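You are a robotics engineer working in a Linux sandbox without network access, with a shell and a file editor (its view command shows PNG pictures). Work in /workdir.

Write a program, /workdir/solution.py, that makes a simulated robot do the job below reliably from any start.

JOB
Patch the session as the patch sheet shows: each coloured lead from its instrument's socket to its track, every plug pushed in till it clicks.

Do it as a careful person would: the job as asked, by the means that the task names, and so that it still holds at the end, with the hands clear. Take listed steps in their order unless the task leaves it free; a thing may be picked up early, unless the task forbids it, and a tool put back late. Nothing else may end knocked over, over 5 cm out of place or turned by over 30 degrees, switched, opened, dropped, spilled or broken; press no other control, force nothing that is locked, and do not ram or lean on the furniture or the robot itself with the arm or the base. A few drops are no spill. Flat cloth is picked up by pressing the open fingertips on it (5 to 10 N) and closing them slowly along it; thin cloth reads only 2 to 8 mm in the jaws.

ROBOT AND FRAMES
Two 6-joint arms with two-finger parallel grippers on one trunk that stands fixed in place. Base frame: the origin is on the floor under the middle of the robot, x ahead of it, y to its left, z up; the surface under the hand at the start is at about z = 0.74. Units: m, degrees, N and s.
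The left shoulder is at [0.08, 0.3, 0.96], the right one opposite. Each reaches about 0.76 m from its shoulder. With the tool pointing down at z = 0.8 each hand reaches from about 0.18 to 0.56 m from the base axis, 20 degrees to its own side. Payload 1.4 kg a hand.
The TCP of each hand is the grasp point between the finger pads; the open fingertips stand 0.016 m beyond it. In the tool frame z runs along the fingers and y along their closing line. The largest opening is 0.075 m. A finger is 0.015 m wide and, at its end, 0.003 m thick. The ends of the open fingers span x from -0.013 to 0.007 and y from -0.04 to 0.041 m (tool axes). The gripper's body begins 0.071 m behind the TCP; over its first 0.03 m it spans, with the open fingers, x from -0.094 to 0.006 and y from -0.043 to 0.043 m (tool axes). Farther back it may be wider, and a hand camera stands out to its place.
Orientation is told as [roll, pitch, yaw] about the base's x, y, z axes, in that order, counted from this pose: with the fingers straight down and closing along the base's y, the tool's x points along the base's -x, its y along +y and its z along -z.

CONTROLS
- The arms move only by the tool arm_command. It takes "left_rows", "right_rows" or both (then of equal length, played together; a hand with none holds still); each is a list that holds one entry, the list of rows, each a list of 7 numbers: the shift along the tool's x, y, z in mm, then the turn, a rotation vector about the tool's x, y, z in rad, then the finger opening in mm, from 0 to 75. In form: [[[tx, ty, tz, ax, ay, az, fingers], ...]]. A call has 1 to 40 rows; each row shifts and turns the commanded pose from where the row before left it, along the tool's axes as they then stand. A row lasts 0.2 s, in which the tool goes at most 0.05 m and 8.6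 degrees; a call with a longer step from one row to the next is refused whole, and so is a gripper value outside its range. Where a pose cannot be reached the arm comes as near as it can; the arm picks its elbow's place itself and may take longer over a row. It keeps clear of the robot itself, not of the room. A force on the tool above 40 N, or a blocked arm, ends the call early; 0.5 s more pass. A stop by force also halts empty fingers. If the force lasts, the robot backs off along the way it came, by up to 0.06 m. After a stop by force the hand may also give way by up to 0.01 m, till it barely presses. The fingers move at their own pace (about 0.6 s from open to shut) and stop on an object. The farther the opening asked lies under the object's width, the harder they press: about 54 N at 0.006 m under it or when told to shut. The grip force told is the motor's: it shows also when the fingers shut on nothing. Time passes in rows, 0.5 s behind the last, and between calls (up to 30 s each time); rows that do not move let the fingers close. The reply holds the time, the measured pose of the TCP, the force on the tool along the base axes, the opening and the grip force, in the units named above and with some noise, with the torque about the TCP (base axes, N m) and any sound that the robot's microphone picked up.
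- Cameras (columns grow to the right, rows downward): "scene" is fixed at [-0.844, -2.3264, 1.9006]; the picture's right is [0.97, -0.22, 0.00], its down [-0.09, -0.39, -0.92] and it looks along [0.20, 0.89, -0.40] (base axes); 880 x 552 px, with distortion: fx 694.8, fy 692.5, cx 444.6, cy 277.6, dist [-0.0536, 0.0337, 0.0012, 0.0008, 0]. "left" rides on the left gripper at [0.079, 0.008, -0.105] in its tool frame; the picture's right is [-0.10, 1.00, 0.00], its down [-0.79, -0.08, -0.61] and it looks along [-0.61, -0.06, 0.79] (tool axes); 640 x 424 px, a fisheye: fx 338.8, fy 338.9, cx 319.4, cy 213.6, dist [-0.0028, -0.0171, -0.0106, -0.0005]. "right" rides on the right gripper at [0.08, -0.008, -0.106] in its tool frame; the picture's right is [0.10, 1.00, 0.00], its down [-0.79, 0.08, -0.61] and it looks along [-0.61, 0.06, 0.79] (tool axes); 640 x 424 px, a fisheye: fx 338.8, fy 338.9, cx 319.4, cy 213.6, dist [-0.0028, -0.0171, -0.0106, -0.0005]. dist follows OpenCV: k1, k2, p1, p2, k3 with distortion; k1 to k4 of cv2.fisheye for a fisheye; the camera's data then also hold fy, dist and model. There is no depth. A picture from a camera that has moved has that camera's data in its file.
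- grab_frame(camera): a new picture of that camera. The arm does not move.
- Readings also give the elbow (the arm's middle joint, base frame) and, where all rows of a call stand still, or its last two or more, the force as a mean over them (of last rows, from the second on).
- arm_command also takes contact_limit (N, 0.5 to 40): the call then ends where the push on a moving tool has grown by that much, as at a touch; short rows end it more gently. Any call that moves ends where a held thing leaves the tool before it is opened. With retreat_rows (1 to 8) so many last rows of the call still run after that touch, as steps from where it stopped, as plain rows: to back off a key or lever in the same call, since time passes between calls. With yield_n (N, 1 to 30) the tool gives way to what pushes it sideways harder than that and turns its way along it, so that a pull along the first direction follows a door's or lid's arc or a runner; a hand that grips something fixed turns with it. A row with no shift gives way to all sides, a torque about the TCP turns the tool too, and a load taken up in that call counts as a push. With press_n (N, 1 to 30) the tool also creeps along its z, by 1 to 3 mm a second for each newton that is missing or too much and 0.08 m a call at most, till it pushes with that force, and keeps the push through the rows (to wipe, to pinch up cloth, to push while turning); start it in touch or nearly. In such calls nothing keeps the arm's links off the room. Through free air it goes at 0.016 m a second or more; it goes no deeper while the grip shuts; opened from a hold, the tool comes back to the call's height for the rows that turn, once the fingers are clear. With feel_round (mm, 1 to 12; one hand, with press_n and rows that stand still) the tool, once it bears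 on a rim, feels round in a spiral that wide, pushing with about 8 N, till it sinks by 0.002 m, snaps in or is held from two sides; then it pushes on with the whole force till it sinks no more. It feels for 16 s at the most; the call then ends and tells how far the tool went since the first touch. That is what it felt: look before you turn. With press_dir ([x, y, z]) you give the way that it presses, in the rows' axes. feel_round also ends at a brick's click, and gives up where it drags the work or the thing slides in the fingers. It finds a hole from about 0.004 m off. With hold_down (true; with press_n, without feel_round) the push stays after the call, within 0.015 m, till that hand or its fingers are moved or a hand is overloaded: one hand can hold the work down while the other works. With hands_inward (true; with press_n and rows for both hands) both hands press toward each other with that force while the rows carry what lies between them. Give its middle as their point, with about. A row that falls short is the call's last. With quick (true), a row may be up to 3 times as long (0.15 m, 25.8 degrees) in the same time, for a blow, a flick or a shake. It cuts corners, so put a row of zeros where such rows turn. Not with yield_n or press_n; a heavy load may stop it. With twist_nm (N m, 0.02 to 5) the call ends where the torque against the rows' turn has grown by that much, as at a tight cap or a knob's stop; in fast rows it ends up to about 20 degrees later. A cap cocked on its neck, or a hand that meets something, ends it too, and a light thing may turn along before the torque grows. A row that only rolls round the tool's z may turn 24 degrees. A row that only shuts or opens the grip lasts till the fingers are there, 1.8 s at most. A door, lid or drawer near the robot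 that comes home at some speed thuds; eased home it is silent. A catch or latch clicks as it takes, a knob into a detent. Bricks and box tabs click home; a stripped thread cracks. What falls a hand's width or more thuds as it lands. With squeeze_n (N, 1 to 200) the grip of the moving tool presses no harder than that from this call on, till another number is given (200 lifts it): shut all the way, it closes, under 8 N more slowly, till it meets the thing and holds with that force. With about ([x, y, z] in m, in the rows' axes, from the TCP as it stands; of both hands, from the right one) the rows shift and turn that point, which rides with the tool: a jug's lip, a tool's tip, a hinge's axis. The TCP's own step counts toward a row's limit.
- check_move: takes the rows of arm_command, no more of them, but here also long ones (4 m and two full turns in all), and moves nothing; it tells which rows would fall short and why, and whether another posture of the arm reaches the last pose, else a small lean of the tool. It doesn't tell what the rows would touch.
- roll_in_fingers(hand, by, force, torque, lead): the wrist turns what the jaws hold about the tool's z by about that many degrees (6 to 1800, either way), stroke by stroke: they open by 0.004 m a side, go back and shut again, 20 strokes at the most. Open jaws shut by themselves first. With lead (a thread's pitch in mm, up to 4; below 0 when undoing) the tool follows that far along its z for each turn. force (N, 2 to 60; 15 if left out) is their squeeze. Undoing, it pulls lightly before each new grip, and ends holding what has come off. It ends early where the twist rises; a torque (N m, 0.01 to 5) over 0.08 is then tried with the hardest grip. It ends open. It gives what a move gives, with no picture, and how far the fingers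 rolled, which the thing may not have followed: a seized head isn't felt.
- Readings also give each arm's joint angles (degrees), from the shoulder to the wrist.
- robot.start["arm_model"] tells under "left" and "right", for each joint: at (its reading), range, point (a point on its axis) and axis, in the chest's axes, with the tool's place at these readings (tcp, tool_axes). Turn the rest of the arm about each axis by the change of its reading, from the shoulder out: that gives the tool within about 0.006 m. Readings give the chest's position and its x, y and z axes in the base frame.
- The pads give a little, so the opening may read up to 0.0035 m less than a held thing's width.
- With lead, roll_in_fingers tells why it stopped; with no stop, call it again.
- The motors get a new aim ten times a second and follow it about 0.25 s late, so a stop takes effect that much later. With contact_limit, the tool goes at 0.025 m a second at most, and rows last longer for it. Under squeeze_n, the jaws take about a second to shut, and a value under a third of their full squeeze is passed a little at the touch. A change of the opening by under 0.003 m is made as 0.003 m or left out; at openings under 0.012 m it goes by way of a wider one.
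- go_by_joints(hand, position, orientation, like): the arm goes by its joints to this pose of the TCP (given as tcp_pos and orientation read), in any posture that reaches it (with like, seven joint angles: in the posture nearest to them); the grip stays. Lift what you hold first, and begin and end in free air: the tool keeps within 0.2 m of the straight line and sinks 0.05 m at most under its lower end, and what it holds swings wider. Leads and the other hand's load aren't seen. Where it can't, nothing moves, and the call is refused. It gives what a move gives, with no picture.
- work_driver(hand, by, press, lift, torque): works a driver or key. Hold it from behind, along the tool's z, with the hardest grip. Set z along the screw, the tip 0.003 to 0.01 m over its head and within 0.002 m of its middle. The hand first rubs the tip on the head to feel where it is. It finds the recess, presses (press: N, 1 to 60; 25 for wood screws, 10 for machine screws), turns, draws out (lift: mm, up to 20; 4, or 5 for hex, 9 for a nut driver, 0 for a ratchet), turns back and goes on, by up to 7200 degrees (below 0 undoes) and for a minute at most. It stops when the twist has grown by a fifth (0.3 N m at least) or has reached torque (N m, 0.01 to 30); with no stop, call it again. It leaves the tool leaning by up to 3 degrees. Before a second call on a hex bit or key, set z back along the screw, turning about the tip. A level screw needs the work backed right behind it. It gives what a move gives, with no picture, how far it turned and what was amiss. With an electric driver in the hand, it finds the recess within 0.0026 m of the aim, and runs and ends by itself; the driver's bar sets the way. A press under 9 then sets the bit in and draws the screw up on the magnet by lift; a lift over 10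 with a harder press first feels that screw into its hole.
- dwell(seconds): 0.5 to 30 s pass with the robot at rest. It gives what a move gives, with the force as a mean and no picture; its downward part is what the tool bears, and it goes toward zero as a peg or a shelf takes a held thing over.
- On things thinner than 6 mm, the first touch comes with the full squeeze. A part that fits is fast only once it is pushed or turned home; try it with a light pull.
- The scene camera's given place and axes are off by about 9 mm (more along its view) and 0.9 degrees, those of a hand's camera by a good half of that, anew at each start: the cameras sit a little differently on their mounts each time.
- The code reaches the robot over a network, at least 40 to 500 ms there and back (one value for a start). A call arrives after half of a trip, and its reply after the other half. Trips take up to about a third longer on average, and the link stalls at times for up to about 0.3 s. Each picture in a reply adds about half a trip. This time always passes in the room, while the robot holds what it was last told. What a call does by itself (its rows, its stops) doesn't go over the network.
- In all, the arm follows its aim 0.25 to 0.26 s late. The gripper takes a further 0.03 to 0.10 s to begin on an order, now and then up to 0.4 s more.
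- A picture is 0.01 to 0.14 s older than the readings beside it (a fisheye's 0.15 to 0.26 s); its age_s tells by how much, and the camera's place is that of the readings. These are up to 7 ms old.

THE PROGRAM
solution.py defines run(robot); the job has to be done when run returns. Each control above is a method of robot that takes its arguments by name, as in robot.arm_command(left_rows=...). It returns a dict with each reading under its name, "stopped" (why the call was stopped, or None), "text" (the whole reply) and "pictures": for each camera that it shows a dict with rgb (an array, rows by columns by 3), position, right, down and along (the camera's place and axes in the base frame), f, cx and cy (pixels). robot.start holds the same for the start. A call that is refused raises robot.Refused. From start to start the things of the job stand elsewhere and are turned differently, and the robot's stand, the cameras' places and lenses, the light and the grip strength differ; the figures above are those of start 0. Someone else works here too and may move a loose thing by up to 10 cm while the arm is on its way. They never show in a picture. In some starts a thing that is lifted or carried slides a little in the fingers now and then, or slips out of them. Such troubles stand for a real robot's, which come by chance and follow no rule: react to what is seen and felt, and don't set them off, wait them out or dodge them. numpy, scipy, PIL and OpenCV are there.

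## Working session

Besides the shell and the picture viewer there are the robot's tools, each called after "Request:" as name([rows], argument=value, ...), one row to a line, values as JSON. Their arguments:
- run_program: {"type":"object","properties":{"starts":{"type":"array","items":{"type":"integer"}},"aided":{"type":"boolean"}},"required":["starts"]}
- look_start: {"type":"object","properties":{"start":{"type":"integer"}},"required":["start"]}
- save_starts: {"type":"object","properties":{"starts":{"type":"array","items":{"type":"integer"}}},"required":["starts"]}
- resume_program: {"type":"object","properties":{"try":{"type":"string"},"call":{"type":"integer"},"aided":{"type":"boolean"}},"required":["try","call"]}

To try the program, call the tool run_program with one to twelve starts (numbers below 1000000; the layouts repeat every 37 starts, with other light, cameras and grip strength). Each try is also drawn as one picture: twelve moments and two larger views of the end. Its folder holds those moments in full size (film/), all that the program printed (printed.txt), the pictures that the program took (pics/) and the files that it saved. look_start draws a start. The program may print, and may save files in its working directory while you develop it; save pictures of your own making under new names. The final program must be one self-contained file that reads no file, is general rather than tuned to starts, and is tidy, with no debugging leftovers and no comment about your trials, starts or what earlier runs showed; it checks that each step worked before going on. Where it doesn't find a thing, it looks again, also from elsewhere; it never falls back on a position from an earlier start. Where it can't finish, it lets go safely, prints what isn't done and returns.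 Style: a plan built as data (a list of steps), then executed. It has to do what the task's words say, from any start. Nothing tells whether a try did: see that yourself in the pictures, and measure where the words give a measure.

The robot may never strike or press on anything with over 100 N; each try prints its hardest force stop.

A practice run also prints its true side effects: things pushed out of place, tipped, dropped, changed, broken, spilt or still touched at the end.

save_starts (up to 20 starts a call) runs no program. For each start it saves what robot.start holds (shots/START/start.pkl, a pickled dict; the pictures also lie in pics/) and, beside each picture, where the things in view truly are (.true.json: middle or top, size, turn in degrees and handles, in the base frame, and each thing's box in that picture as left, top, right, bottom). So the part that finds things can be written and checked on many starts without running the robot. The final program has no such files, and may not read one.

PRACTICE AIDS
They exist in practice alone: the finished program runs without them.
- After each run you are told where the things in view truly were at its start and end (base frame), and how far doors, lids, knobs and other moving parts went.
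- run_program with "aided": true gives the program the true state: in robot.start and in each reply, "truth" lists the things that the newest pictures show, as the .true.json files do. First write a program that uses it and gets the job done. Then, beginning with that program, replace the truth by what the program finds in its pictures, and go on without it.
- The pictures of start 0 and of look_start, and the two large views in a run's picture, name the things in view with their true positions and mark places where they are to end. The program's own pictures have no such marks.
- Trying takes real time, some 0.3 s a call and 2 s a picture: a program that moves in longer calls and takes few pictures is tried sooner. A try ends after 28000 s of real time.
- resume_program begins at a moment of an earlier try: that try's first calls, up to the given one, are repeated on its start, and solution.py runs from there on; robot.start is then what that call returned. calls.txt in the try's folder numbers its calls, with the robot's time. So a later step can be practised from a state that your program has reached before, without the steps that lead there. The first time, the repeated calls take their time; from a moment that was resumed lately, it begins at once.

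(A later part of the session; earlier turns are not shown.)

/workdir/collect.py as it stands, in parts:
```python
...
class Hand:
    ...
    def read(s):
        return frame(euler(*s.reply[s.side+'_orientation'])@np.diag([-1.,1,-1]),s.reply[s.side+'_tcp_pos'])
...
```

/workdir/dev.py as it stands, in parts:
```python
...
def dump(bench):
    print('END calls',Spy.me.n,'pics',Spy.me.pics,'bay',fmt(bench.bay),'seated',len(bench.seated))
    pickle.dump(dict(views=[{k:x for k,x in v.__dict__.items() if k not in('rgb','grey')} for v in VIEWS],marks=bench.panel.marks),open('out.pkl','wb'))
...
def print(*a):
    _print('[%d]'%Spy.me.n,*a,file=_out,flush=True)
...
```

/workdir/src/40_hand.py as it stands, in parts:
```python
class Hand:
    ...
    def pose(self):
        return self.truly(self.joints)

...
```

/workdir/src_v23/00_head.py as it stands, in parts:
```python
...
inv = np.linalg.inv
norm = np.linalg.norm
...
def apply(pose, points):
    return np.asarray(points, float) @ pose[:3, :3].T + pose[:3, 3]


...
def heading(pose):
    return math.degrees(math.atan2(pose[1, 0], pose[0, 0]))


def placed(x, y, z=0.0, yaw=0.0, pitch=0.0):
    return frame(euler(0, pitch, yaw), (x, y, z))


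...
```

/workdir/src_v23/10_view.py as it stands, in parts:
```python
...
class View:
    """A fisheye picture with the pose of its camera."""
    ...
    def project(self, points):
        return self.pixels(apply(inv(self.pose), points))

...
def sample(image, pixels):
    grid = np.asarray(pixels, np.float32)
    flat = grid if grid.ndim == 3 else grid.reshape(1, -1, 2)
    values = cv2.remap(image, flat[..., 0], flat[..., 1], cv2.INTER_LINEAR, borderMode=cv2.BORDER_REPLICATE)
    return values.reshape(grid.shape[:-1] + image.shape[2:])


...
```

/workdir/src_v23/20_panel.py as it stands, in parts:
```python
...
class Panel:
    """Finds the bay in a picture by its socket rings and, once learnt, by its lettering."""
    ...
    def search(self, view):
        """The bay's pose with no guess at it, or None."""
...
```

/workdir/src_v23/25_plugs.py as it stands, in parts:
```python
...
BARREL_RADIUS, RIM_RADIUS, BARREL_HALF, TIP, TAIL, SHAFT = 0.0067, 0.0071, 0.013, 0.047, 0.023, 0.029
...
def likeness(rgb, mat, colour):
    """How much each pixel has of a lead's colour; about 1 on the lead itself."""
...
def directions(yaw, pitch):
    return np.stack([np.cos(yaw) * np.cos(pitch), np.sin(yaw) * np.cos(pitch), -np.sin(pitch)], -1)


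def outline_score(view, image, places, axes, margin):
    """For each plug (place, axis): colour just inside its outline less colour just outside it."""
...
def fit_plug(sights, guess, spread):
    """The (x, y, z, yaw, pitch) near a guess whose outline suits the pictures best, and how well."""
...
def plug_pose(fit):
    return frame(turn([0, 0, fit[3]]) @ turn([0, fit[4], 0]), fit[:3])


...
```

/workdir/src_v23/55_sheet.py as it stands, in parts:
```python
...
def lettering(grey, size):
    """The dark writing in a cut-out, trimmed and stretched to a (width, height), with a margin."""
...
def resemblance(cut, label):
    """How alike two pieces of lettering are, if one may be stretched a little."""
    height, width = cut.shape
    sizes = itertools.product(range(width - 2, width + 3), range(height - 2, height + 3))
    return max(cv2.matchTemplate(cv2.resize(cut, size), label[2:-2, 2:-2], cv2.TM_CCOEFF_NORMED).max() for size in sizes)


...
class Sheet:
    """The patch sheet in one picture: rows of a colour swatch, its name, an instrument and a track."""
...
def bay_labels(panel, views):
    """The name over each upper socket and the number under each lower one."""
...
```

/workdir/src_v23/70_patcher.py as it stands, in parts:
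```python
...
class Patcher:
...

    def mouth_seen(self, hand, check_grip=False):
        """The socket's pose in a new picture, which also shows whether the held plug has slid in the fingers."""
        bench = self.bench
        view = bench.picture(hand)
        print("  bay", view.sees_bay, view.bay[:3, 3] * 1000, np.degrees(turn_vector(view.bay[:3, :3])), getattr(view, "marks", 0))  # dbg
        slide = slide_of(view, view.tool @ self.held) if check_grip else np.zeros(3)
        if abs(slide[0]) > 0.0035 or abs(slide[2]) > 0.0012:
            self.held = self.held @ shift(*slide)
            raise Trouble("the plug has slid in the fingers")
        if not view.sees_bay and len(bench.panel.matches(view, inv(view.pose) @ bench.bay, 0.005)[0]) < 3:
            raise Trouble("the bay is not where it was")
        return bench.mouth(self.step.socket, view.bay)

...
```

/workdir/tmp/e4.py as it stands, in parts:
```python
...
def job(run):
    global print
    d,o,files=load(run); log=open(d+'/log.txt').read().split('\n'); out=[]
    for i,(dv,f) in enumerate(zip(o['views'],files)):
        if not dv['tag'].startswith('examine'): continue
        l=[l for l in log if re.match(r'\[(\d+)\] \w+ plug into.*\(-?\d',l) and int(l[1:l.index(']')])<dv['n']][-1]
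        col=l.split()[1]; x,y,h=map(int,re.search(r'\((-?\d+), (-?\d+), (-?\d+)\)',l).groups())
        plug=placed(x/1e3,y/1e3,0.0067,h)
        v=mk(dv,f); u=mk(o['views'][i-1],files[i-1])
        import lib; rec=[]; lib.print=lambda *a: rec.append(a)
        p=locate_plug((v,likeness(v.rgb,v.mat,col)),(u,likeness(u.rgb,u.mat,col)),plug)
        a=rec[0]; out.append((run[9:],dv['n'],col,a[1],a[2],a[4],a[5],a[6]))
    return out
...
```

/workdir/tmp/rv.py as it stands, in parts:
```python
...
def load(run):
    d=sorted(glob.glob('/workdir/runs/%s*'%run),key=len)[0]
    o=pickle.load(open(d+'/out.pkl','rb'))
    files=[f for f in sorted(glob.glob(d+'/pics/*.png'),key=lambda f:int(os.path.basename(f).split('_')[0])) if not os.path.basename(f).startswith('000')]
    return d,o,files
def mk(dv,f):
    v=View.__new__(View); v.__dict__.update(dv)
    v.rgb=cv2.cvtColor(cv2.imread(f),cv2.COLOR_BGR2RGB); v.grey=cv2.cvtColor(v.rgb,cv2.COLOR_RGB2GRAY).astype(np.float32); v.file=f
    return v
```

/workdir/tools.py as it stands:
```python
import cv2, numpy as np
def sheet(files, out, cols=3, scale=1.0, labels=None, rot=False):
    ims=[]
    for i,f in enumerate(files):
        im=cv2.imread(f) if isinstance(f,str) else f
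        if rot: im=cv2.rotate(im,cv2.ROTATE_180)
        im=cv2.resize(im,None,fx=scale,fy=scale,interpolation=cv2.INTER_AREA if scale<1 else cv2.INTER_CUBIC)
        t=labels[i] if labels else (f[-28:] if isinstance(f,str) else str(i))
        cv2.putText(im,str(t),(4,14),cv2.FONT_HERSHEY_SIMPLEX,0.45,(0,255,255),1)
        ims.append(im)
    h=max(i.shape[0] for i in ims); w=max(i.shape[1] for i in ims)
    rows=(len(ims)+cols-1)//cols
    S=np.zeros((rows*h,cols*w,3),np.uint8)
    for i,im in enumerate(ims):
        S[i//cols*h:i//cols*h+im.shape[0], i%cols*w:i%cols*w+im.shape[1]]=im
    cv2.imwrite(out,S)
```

View /workdir/tmp/o.png

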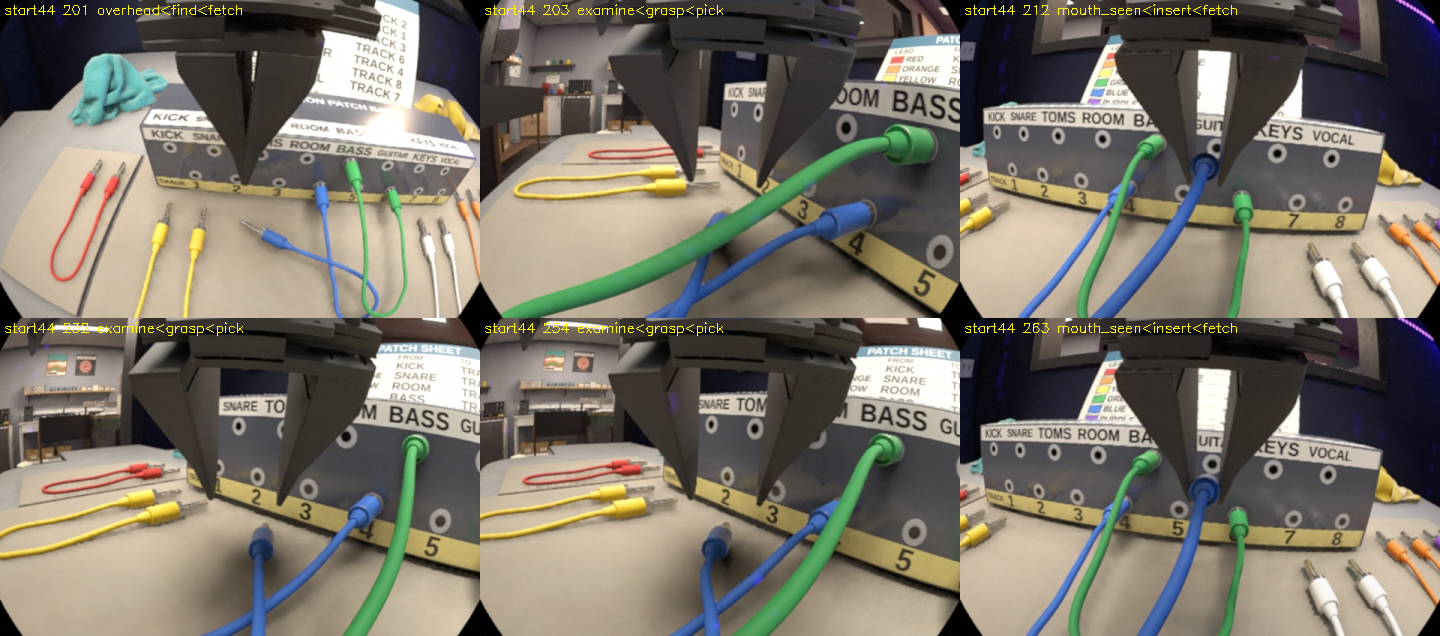

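```bash
cd /workdir && cat tmp/rv.py; cat tmp/f1.py; cat lib.py | head -20; ls runs | tail -40 | tr '\n' ' '
```

```text
import pickle, glob, json, sys, os
sys.path.insert(0,'/workdir')
from lib import *
from tools import sheet
np.set_printoptions(precision=1,suppress=True,linewidth=200)
def load(run):
    d=sorted(glob.glob('/workdir/runs/%s*'%run),key=len)[0]
    o=pickle.load(open(d+'/out.pkl','rb'))
    files=[f for f in sorted(glob.glob(d+'/pics/*.png'),key=lambda f:int(os.path.basename(f).split('_')[0])) if not os.path.basename(f).startswith('000')]
    return d,o,files
def mk(dv,f):
    v=View.__new__(View); v.__dict__.update(dv)
    v.rgb=cv2.cvtColor(cv2.imread(f),cv2.COLOR_BGR2RGB); v.grey=cv2.cvtColor(v.rgb,cv2.COLOR_RGB2GRAY).astype(np.float32); v.file=f
    return v
import pickle,re,sys,glob
import numpy as np
rows=[]
for d in sorted(glob.glob('runs/023_*')):
    o=pickle.load(open(d+'/out.pkl','rb')); log=open(d+'/log.txt').read().split('\n')
    V=o['views']
    for i,v in enumerate(V):
        if v['tag'].startswith('examine'):
            l=[l for l in log if l.startswith('[%d]'%v['n']) and 'examine' in l]
            if not l: continue
            x=[float(a) for a in re.findall(r'-?\d+\.?\d*',l[0].split('examine')[1])]
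            rows.append((d[14:],v['n'],V[i-1]['side'][0],v['side'][0],V[i-1].get('sees_bay'),v.get('sees_bay'),x))
for same in (True,False):
    R=[r for r in rows if (r[2]==r[3])==same]
    X=np.array([r[6] for r in R])
    print('same' if same else 'cross',len(R),'flat score',np.percentile(X[:,0],[0,10,50]).round(2),'gain',np.percentile(X[:,4]-X[:,0],[50,90,100]).round(2),'dz',np.percentile(X[:,7],[0,10,50,90,100]))
    for r in R:
        if r[6][4]-r[6][0]>0.05: print('  ',r)
import glob
exec(''.join(open(f).read() for f in sorted(glob.glob('/workdir/src/*.py'))))
013_start2 013_start3 013_start5 013_start6 014_start2 014_start3 015_start2 016_start3 017_start3 018_start2 019_start2 020_start2 021_start0 021_start1 021_start10 021_start12 021_start16 021_start22 021_start3 021_start5 022_start10 022_start22 022_start3 023_start1 023_start10 023_start12 023_start16 023_start22 023_start3 023_start41 023_start48 024_start12 025_start12 025_start38 025_start44 025_start47 025_start49 025_start55 025_start59 025_start63 
```

```bash
cd /workdir && cat > tmp/h1.py <<'EOF'
# collect (above, close, in-hand) triples
exec(open('tmp/rv.py').read())
import re
out=[]
for d in sorted(glob.glob('runs/02[345]_*')):
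    run=d[5:]
    if not os.path.exists(d+'/out.pkl'): continue
    _,o,files=load(run); log=open(d+'/log.txt').read().split('\n'); V=o['views']
    for i,dv in enumerate(V[:-1]):
        if not dv['tag'].startswith('examine<grasp<pick'): continue
        nx=V[i+1]
        if nx.get('held') is None or 'mouth_seen' not in nx['tag']: continue
        l=[l for l in log if re.match(r'\[(\d+)\] \w+ plug into.*opening.*\(-?\d',l) and int(l[1:l.index(']')])<dv['n']][-1]
        col=l.split()[1]; x,y,h=map(int,re.search(r'\((-?\d+), (-?\d+), (-?\d+)\)',l).groups())
        ex=[l for l in log if l.startswith('[%d]'%dv['n']) and 'examine' in l][0]
        k=i-1; ab=[]
        while V[k]['tag'].startswith('overhead<find') or V[k]['tag'].startswith('overhead<sight'):
            ab.append(k); k-=1
        plug=placed(x/1e3,y/1e3,BARREL_RADIUS,h)
        vs=[mk(V[k],files[k]) for k in ab]
        same=[v for v in vs if v.side==dv['side']] or vs
        sights=[(v,likeness(v.rgb,v.mat,col)) for v in same]
        best=max(sights,key=lambda s:outline_score(*s,plug[None,:3,3],plug[None,:3,0],0.002)[0])[0]
        out.append(dict(run=run,n=dv['n'],col=col,plug=plug,ex=ex,above=best.__dict__,close=mk(dv,files[i]).__dict__,hand=mk(nx,files[i+1]).__dict__))
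for t in out:
    for k in('above','close','hand'): t[k].pop('grey')
pickle.dump(out,open('tmp/triples.pkl','wb')); print(len(out))
EOF
python3 tmp/h1.py; ls -la tmp/triples.pkl
```

```text
253
-rw-r--r-- 1 agent agent 618979739 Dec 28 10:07 tmp/triples.pkl
```

```bash
cd /workdir && cat > tmp/h2.py <<'EOF'
exec(open('tmp/rv.py').read())
import lib
lib.print=lambda *a:None
T=pickle.load(open('tmp/triples.pkl','rb'))
def V(d):
    v=View.__new__(View); v.__dict__.update(d); v.grey=v.rgb[...,0]; return v
def rise(p): return np.maximum(0.013*np.abs(np.sin(p)),0.045*np.sin(p)-0.0037)
def fit_rest(sights, guess, spread):
    random = np.random.default_rng(0)
    middle, shape = np.array(guess, float), np.diag(spread)
    for margin in (0.002, 0.002, 0.0015, 0.0015, 0.0012, 0.001, 0.001, 0.001, 0.001):
        tries = middle + random.standard_normal((300, 5)) @ shape
        axes = directions(tries[:, 3], tries[:, 4])
        pl=tries[:, :3]+np.outer(rise(tries[:,4]),(0,0,1))
        scores = np.mean([outline_score(v, image, pl, axes, margin) for v, image in sights], 0)
        drift = (((tries - guess) / np.maximum(spread, 1e-9)) ** 2).sum(1)
        best = np.argsort(0.003 * drift - scores)[:30]
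        shape = np.linalg.qr((tries[best] - middle) / math.sqrt(len(best)), mode="r")
        middle = tries[best].mean(0)
    middle[2]+=rise(middle[4])
    return middle, scores[best].mean()
def rim(view,plug):
    lab = cv2.cvtColor(cv2.GaussianBlur(view.rgb / np.float32(255), (0, 0), 0.7), cv2.COLOR_RGB2Lab)
    angles, rear = np.radians(np.arange(0, 360, 7.5)), np.array([-BARREL_HALF, 0, 0])
    rim = np.c_[0 * angles, np.cos(angles), np.sin(angles)]
    sight = rear - apply(inv(plug), view.pose[:3, 3])
    ahead, aside, up = (a.reshape(-1, 1) for a in np.meshgrid(*[np.linspace(-most, most, count) for most, count in ((0.009, 13), (0.0008, 7), (0.008, 81))]))
    away, across = ahead * sight / sight[0], aside * (0, 1, 0) + up * (0, 0, 1)
    slides = away + across
    inner, outer = (sample(lab, view.project(apply(plug, slides[:, None] + rear + rim * radius))) for radius in (RIM_RADIUS - 0.0004, RIM_RADIUS + 0.0004))
    scores = np.sqrt(norm(inner - outer, axis=2)).mean(1); k=scores.argmax()
    return ahead[k,0],up[k,0],sight
R=[]
for t in T:
    a,c,h=V(t['above']),V(t['close']),V(t['hand']); col=t['col']; plug=t['plug']
    A,C=(a,likeness(a.rgb,a.mat,col)),(c,likeness(c.rgb,c.mat,col))
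    place,yaw=plug[:3,3],math.radians(heading(plug))
    flat,s0=fit_plug([C,A],[*place,yaw,0],[0.004,0.004,0.001,0.1,0])
    used=plug_pose(fit_plug([C],[*flat[:2],place[2],*flat[3:]],[0.003,0.003,0,0.07,0])[0])
    fl0,s00=fit_plug([C,A],[*place,yaw,0],[0.004,0.004,0,0.1,0])
    fam,s1=max((fit_rest([C,A],[*place,yaw,p],[0.004,0.004,0,0.1,0.06]) for p in (0,0.12,0.22)),key=lambda f:f[1])
    ahead,up,sight=rim(h,h.tool@h.held)
    def pred(P):
        r=apply(inv(used)@P,(-BARREL_HALF,0,0))-(-BARREL_HALF,0,0)
        return r[0],r[2]-r[0]*sight[2]/sight[0]
    R.append(dict(run=t['run'],n=t['n'],col=col,same=a.side==c.side,flat=flat,s0=s0,s00=s00,fam=fam,s1=s1,ahead=ahead,up=up,pred=pred(plug_pose(fam)),used=used,dz=flat[2]-place[2]))
pickle.dump(R,open('tmp/h2.pkl','wb'))
EOF
time python3 tmp/h2.py; cat > tmp/h3.py <<'EOF'
import pickle, numpy as np
R=pickle.load(open('tmp/h2.pkl','rb'))
for same in (True,False):
    r=[x for x in R if x['same']==same and abs(x['up'])<0.0015]
    if not r: continue
    print(same,len(r))
    for k,f in dict(dz=lambda x:x['dz']*1e3,pitch=lambda x:np.degrees(x['fam'][4]),gain=lambda x:x['s1']-x['s00'],up=lambda x:x['up']*1e3,ahead=lambda x:x['ahead']*1e3,pup=lambda x:x['pred'][1]*1e3).items():
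        print('  ',k,np.percentile([f(x) for x in r],[0,2,10,50,90,98,100]).round(2))
for x in R:
    if abs(x['up'])>0.0012 or abs(x['fam'][4])>0.08:
        print(x['run'][4:],x['run'][:3],x['n'],x['col'],x['same'],'dz %.1f pitch %.1f s %.2f %.2f | meas %.1f %.1f | pred %.1f %.1f'%(x['dz']*1e3,np.degrees(x['fam'][4]),x['s00'],x['s1'],x['ahead']*1e3,x['up']*1e3,x['pred'][0]*1e3,x['pred'][1]*1e3))
EOF
python3 tmp/h3.py
```

```text
True 225
   dz [-2.58 -2.06 -1.3  -0.09  1.14  1.86  3.05]
   pitch [-8.26 -3.59 -2.54 -0.52  4.17  9.21 11.56]
   gain [-0.   -0.   -0.    0.01  0.03  0.09  0.16]
   up [-1.2 -0.8 -0.4  0.4  0.8  1.2  1.4]
   ahead [-9.  -6.  -4.5  0.   4.5  7.5  9. ]
   pup [-2.42 -0.7  -0.28  0.19  1.84  5.13  7.51]
False 13
   dz [-2.44 -2.37 -2.05 -1.25 -0.23  0.02  0.08]
   pitch [-1.19 -1.02 -0.42 -0.    0.02  3.75  4.93]
   gain [-0.   -0.   -0.    0.    0.    0.01  0.02]
   up [-1.   -0.81 -0.2   0.2   0.88  1.15  1.2 ]
   ahead [-3.   -3.   -2.4   1.5   4.2   5.64  6.  ]
   pup [0.1  0.1  0.16 0.46 0.98 2.02 2.32]
start1 023 323 orange True dz 2.0 pitch 9.8 s 0.61 0.67 | meas -3.0 0.0 | pred -2.9 5.2
start1 023 444 white True dz 0.6 pitch 6.3 s 0.65 0.67 | meas -4.5 0.2 | pred -0.9 2.6
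start1 023 478 purple True dz 2.8 pitch 11.3 s 0.50 0.62 | meas -1.5 1.2 | pred -3.3 6.5
start1 023 517 purple True dz 2.8 pitch -6.2 s 0.60 0.73 | meas -6.0 -0.6 | pred -4.2 -1.5
start10 023 139 blue True dz -0.9 pitch -1.5 s 0.67 0.68 | meas 6.0 1.4 | pred 1.1 0.3
start10 023 432 orange False dz 0.1 pitch 4.9 s 0.69 0.71 | meas -3.0 -1.0 | pred 0.3 2.3
start12 023 631 orange False dz -0.5 pitch 0.1 s 0.73 0.73 | meas -3.0 2.8 | pred 1.3 0.4
start12 023 654 orange False dz 0.5 pitch 3.8 s 0.67 0.69 | meas -1.5 5.8 | pred 0.1 1.7
start12 023 676 orange False dz -1.8 pitch 11.9 s 0.61 0.72 | meas 9.0 8.0 | pred 1.1 8.6
start12 023 711 orange True dz 1.1 pitch 8.9 s 0.61 0.66 | meas -1.5 8.0 | pred 5.9 6.9
start12 023 756 white True dz 0.3 pitch 8.2 s 0.64 0.65 | meas -4.5 0.0 | pred -1.9 4.0
start12 023 788 white True dz 0.6 pitch 7.6 s 0.46 0.49 | meas -4.5 0.0 | pred -2.1 3.4
start16 023 175 blue False dz 1.6 pitch -4.2 s 0.62 0.69 | meas 9.0 3.8 | pred -2.1 -0.6
start16 023 498 white True dz -0.5 pitch 6.6 s 0.65 0.67 | meas -1.5 0.4 | pred 0.3 3.1
start3 023 413 white True dz 1.1 pitch 9.1 s 0.57 0.61 | meas -7.5 0.0 | pred -3.5 4.4
start3 023 448 white True dz 0.5 pitch 7.0 s 0.60 0.63 | meas -9.0 -0.6 | pred -2.4 2.6
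start3 023 518 purple True dz 3.0 pitch -8.3 s 0.59 0.75 | meas -9.0 -0.6 | pred -7.5 -2.4
start48 023 446 white True dz 0.2 pitch 7.4 s 0.68 0.70 | meas -3.0 0.0 | pred -1.0 3.4
start12 025 440 red True dz 1.2 pitch 8.3 s 0.52 0.56 | meas 0.0 -0.2 | pred -1.1 4.4
start12 025 541 red True dz 1.3 pitch 8.1 s 0.50 0.55 | meas 4.5 0.2 | pred -0.4 4.4
start12 025 625 red True dz 1.4 pitch 9.3 s 0.49 0.55 | meas 1.5 -0.4 | pred -1.2 5.4
start12 025 660 red True dz 0.4 pitch 7.5 s 0.49 0.52 | meas 4.5 0.4 | pred 1.0 4.1
start12 025 693 red True dz 1.3 pitch 11.6 s 0.43 0.51 | meas 1.5 -0.2 | pred -1.5 7.5
start12 025 727 red True dz 1.0 pitch 7.3 s 0.58 0.60 | meas 1.5 1.4 | pred -0.1 3.6
start44 025 203 blue True dz 2.1 pitch 10.3 s 0.33 0.44 | meas -4.5 5.8 | pred -3.7 5.6
start44 025 254 blue True dz 3.2 pitch 9.6 s 0.37 0.59 | meas -7.5 2.4 | pred -5.1 4.4
start44 025 295 blue True dz 3.8 pitch 10.2 s 0.36 0.56 | meas -7.5 3.4 | pred -5.2 5.0
start44 025 346 blue True dz 2.7 pitch 9.5 s 0.41 0.57 | meas -6.0 3.2 | pred -4.0 4.6
start44 025 376 blue True dz 1.8 pitch 7.8 s 0.52 0.61 | meas -4.5 3.6 | pred -2.5 3.4
start44 025 405 blue True dz 2.3 pitch 11.2 s 0.38 0.51 | meas -3.0 3.8 | pred -5.6 5.9
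start44 025 436 blue True dz 2.3 pitch 9.8 s 0.44 0.56 | meas -6.0 3.6 | pred -4.6 4.8
start44 025 464 blue True dz 2.2 pitch 8.8 s 0.48 0.59 | meas -6.0 3.4 | pred -3.1 4.3
start44 025 493 blue True dz 2.1 pitch 8.8 s 0.48 0.59 | meas -4.5 3.4 | pred -3.5 4.1
start47 025 261 yellow True dz -0.7 pitch -1.2 s 0.54 0.54 | meas 1.5 1.4 | pred 0.4 0.2
start49 025 256 yellow True dz 0.1 pitch -1.6 s 0.61 0.62 | meas 3.0 1.4 | pred -0.4 -0.2
start49 025 386 red True dz 1.4 pitch 7.9 s 0.56 0.58 | meas 0.0 0.2 | pred -0.9 4.0
start49 025 505 red True dz 1.3 pitch 9.1 s 0.52 0.54 | meas 0.0 0.4 | pred -1.2 5.1
start49 025 553 red True dz 1.9 pitch 9.6 s 0.50 0.56 | meas 0.0 0.2 | pred -2.3 5.2
start49 025 785 orange True dz 1.1 pitch 8.7 s 0.62 0.64 | meas 3.0 0.4 | pred -0.1 5.0
start55 025 575 white True dz -0.7 pitch 6.6 s 0.62 0.64 | meas 0.0 1.0 | pred 1.0 3.3
start59 025 589 white True dz -0.5 pitch 5.7 s 0.66 0.68 | meas -1.5 -0.6 | pred -0.6 2.4
start63 025 284 blue True dz 0.3 pitch -1.1 s 0.64 0.64 | meas 6.0 2.0 | pred -0.1 -0.0
start63 025 866 purple True dz 1.3 pitch -4.8 s 0.55 0.65 | meas -1.5 -0.2 | pred -3.1 -0.9
real	1m40.720s
user	1m37.080s
sys	0m3.998s
```

```bash
cd /workdir && python3 - <<'EOF'
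import re,glob,numpy as np
rows=[]
for d in sorted(glob.glob('runs/02[1345]_*')):
    try: L=open(d+'/log.txt').read().split('\n')
    except: continue
    for l in L:
        if ' tug ' in l:
            x=[float(a) for a in re.findall(r'-?\d+\.?\d*',l)]
            if len(x)==7: rows.append((d[5:],*x))
M=np.array([r[2:] for r in rows]); m=np.linalg.norm(M[:,:3],axis=1); f=np.linalg.norm(M[:,3:],axis=1)
print(len(m),np.percentile(m,[50,90,99]),np.percentile(f,[50,90,99]))
for r,a,b in zip(rows,m,f):
    if a>11.5: print(r[0],int(r[1]),r[2:5],r[5:],round(a),round(b))
print('low miss high load',[(r[0][4:],int(r[1]),round(a),round(b)) for r,a,b in zip(rows,m,f) if a<11.5 and b>6][:30])
EOF
grep -h "settle" runs/023_*/log.txt | python3 -c "
import sys,re,numpy as np
X=np.array([[float(a) for a in re.findall(r'-?\d+\.?\d*',l)][1:4] for l in sys.stdin]); m=np.linalg.norm(X,axis=1); print(len(m),np.percentile(m,[50,75,90,97,100]))"
```

```text
153 [ 3.48855271 10.16358411 18.85614306] [ 1.41421356  3.25329983 15.2912698 ]
023_start12 515 (2.8, -12.3, 1.9) (2.0, -2.0, -0.0) 13 3
023_start12 521 (3.5, -7.8, 8.9) (0.0, 1.0, 0.0) 12 1
023_start12 522 (2.5, -10.6, 9.4) (-0.0, -0.0, -0.0) 14 0
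023_start12 524 (8.3, -2.4, 7.6) (-6.0, 5.0, 13.0) 12 15
023_start12 525 (5.1, 11.2, 7.7) (-6.0, 9.0, 11.0) 15 15
023_start12 545 (1.0, -20.2, 1.0) (4.0, -9.0, -2.0) 20 10
023_start12 577 (1.8, -12.0, 0.6) (1.0, -4.0, 0.0) 12 4
023_start12 590 (7.7, 17.5, 1.8) (-3.0, 6.0, 4.0) 19 8
023_start12 930 (2.6, 17.6, 5.2) (2.0, 7.0, -4.0) 19 8
023_start12 945 (4.2, 11.7, 3.4) (-1.0, 4.0, 0.0) 13 4
low miss high load [('start12', 574, 11, 11), ('start48', 390, 6, 37)]
315 [1.44913767 2.00245952 2.59343245 4.14962644 9.83107319]
```

```bash
cd /workdir && cat > tmp/g4.py <<'EOF'
exec(open('tmp/rv.py').read())
import lib
lib.print=lambda *a:None
TRUE={'red':(0,1),'orange':(1,0),'yellow':(3,2),'green':(4,5),'blue':(5,3),'purple':(6,7),'white':(7,6)}
D=pickle.load(open('tmp/sheets.pkl','rb'))
def V(d):
    v=View.__new__(View); v.__dict__.update(d); return v
out={}
Sheet.colour=lambda self,strip:'x'
raw=[]
_l=lib.lettering
def let(grey,size):
    r=_l(grey,size); raw.append((r,grey)); return r
lib.lettering=let
def rawof(r): return [g for x,g in raw if x is r][0]
for run,(cal,sv) in D.items():
    if not sv: continue
    raw.clear()
    labels=bay_labels(Panel(),[V(d) for d in cal]); LR=[rawof(l) for l in labels]
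    R=[]
    for d in sv:
        for c,word,digit in Sheet(V(d),np.eye(4)).rows():
            s=np.array([resemblance(word,l) for l in labels[:8]])
            name=[n for n,(u,l) in TRUE.items() if u==s.argmax()]
            if s.max()>0.7 and name: R.append((d['n'],name[0],rawof(word),rawof(digit)))
    out[run]=(LR,R)
pickle.dump(out,open('tmp/cuts.pkl','wb'))
print({k:len(v[1]) for k,v in out.items()})
EOF
python3 tmp/g4.py
cat > tmp/g5.py <<'EOF'
exec(open('tmp/rv.py').read())
TRUE={'red':(0,1),'orange':(1,0),'yellow':(3,2),'green':(4,5),'blue':(5,3),'purple':(6,7),'white':(7,6)}
C=pickle.load(open('tmp/cuts.pkl','rb'))
def evaluate(fn,name,verbose=False):
    allm={c:[] for c in TRUE}; runm={c:[] for c in TRUE}; sec={c:[] for c in TRUE}; best=[]
    for run,(LR,R) in C.items():
        S=fn(LR[8:],[r[3] for r in R])
        for c,(u,l) in TRUE.items():
            X=np.array([s for s,r in zip(S,R) if r[1]==c])
            if not len(X): continue
            m=X[:,l]-np.delete(X,l,1).max(1); allm[c]+=list(m); best+=list(X[:,l])
            M=np.median(X,0); o=M.copy(); o[l]=-9; runm[c].append(M[l]-o.max()); sec[c].append(int(o.argmax())+1)
    print(name,'best %.2f %.2f'%(np.percentile(best,2),np.median(best)))
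    for c,(u,l) in TRUE.items():
        print('   %d: single p1 %.3f p10 %.3f med %.3f | run min %.3f med %.3f'%(l+1,*np.percentile(allm[c],[1,10,50]),min(runm[c]),np.median(runm[c])),''.join(map(str,sec[c])))
def base(labels,cuts):
    L=[lettering(l,Sheet.DIGIT) for l in labels]
    return [np.array([resemblance(lettering(c,Sheet.DIGIT),l) for l in L]) for c in cuts]
if __name__=='__main__': evaluate(base,'base')
EOF
python3 tmp/g5.py
```

```text
{'025_start63': 56, '025_start59': 39, '025_start55': 21, '025_start49': 21, '025_start47': 35, '025_start44': 21, '025_start38': 115, '025_start12': 21, '023_start48': 21, '023_start41': 87, '023_start3': 71, '023_start22': 25, '023_start16': 21, '023_start10': 21, '023_start1': 21, '022_start3': 92, '022_start22': 81}
base best 0.35 0.93
   2: single p1 -0.372 p10 -0.037 med 0.065 | run min 0.032 med 0.091 17717711711777177
   1: single p1 -0.387 p10 0.148 med 0.171 | run min 0.151 med 0.166 33333333333333333
   3: single p1 -0.244 p10 -0.078 med 0.041 | run min -0.023 med 0.057 11111111111111111
   6: single p1 -0.172 p10 0.035 med 0.078 | run min 0.049 med 0.092 88888888888888888
   4: single p1 -0.035 p10 0.124 med 0.200 | run min 0.149 med 0.215 66616111118611186
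   8: single p1 -0.065 p10 0.055 med 0.095 | run min 0.072 med 0.097 66666666666666666
   7: single p1 -0.291 p10 0.183 med 0.244 | run min 0.211 med 0.250 11122222211121111
```

```bash
cd /workdir && cat > tmp/g6.py <<'EOF'
src=open('tmp/g5.py').read().replace("if __name__=='__main__'","if 0"); exec(src)
def sharp(g,amount,s):
    g=g.astype(np.float32); return g+amount*(g-cv2.GaussianBlur(g,(0,0),s))
def mkf(amount,s,gam=1.0,lb=0):
    def fn(labels,cuts):
        L=[lettering(cv2.GaussianBlur(l,(0,0),lb) if lb else l,Sheet.DIGIT)**gam for l in labels]
        return [np.array([resemblance(lettering(sharp(c,amount,s),Sheet.DIGIT)**gam,l) for l in L]) for c in cuts]
    return fn
import cv2
LR,R=C['025_start55']; print(LR[8].shape,R[0][3].shape)
evaluate(mkf(2,1.5),'sharp 2 1.5')
evaluate(mkf(3,2),'sharp 3 2')
evaluate(mkf(0,2,1,1.5),'label blur 1.5')
evaluate(mkf(0,2,2),'gamma 2')
EOF
time python3 tmp/g6.py
```

```text
(33, 29) (30, 24)
sharp 2 1.5 best 0.35 0.92
   2: single p1 -0.267 p10 0.005 med 0.107 | run min 0.056 med 0.121 17711711711777117
   1: single p1 -0.408 p10 0.141 med 0.169 | run min 0.147 med 0.170 33333333333333333
   3: single p1 -0.298 p10 -0.079 med 0.091 | run min 0.014 med 0.128 11111111111111111
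   6: single p1 -0.145 p10 0.051 med 0.084 | run min 0.059 med 0.095 88858858888888888
   4: single p1 -0.041 p10 0.122 med 0.217 | run min 0.185 med 0.240 11611111111111111
   8: single p1 -0.042 p10 0.055 med 0.098 | run min 0.079 med 0.104 66666666666666666
   7: single p1 -0.367 p10 0.181 med 0.242 | run min 0.221 med 0.248 11222222221222211
sharp 3 2 best 0.35 0.91
   2: single p1 -0.270 p10 -0.041 med 0.122 | run min 0.068 med 0.136 17711711711777117
   1: single p1 -0.410 p10 0.137 med 0.167 | run min 0.146 med 0.173 33333333333333333
   3: single p1 -0.297 p10 -0.082 med 0.111 | run min 0.030 med 0.143 11111111111111111
   6: single p1 -0.132 p10 0.054 med 0.085 | run min 0.072 med 0.102 88858858888858888
   4: single p1 -0.057 p10 0.070 med 0.228 | run min 0.177 med 0.247 11111111111111116
   8: single p1 -0.087 p10 0.047 med 0.095 | run min 0.078 med 0.104 66666666666666666
   7: single p1 -0.369 p10 0.167 med 0.236 | run min 0.212 med 0.241 22222222221222212
label blur 1.5 best 0.38 0.93
   2: single p1 -0.360 p10 -0.035 med 0.068 | run min 0.027 med 0.091 17711711711777117
   1: single p1 -0.419 p10 0.116 med 0.140 | run min 0.119 med 0.140 33333333333333333
   3: single p1 -0.225 p10 -0.053 med 0.044 | run min 0.000 med 0.068 11111111111111111
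   6: single p1 -0.142 p10 0.042 med 0.068 | run min 0.051 med 0.071 88888888888888888
   4: single p1 -0.068 p10 0.072 med 0.157 | run min 0.110 med 0.174 66666616618666666
   8: single p1 -0.039 p10 0.049 med 0.074 | run min 0.059 med 0.081 66666666666666666
   7: single p1 -0.338 p10 0.178 med 0.232 | run min 0.215 med 0.243 31322222223323233
gamma 2 best 0.30 0.91
   2: single p1 -0.298 p10 -0.049 med 0.071 | run min 0.020 med 0.096 77777777777177777
   1: single p1 -0.405 p10 0.158 med 0.196 | run min 0.171 med 0.200 44334334334434344
   3: single p1 -0.245 p10 -0.074 med 0.062 | run min -0.032 med 0.079 11111111111111111
   6: single p1 -0.235 p10 0.039 med 0.105 | run min 0.058 med 0.125 88888858888888888
   4: single p1 -0.044 p10 0.125 med 0.189 | run min 0.141 med 0.206 11111111111111111
   8: single p1 -0.136 p10 0.036 med 0.098 | run min 0.068 med 0.102 66666666666666666
   7: single p1 -0.293 p10 0.146 med 0.227 | run min 0.182 med 0.236 11111222211111111
real	1m50.095s
user	1m49.929s
sys	0m0.039s
```

```bash
cd /workdir && cat > tmp/g7.py <<'EOF'
src=open('tmp/g5.py').read().replace("if __name__=='__main__'","if 0"); exec(src)
def sharp(g,amount=2,s=1.8):
    g=g.astype(np.float32); return g+amount*(g-cv2.GaussianBlur(g,(0,0),s))
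tiles=[]
for run,(LR,R) in C.items():
    L=[lettering(l,Sheet.DIGIT) for l in LR[8:]]
    k=0
    for n,c,w,d in R:
        cut=lettering(sharp(d),Sheet.DIGIT); s=np.array([resemblance(cut,l) for l in L]); l=TRUE[c][1]
        if s[l]-np.delete(s,l).max()<0.01 and s.max()>0.68 and k<5:
            k+=1
            g=cv2.normalize(d.astype(np.float32),None,0,255,cv2.NORM_MINMAX)[:,:40]
            t=np.full((150,130),128,np.uint8); g=cv2.resize(g,None,fx=2.5,fy=2.5); t[:g.shape[0],:g.shape[1]]=g
            t[78:134,:44]=cv2.resize(cut*255,None,fx=2,fy=2).clip(0,255); t[78:134,46:90]=cv2.resize(L[s.argmax()]*255,None,fx=2,fy=2).clip(0,255)
            cv2.putText(t,'%s %d %.2f %.2f'%(run[9:],n,s[l],s.max()),(0,146),0,0.36,0,1); tiles.append(t)
while len(tiles)%10: tiles.append(tiles[0]*0)
cv2.imwrite('tmp/o.png',np.vstack([np.hstack(tiles[i:i+10]) for i in range(0,len(tiles),10)]))
EOF
python3 tmp/g7.py
```

```text
(no output)
```

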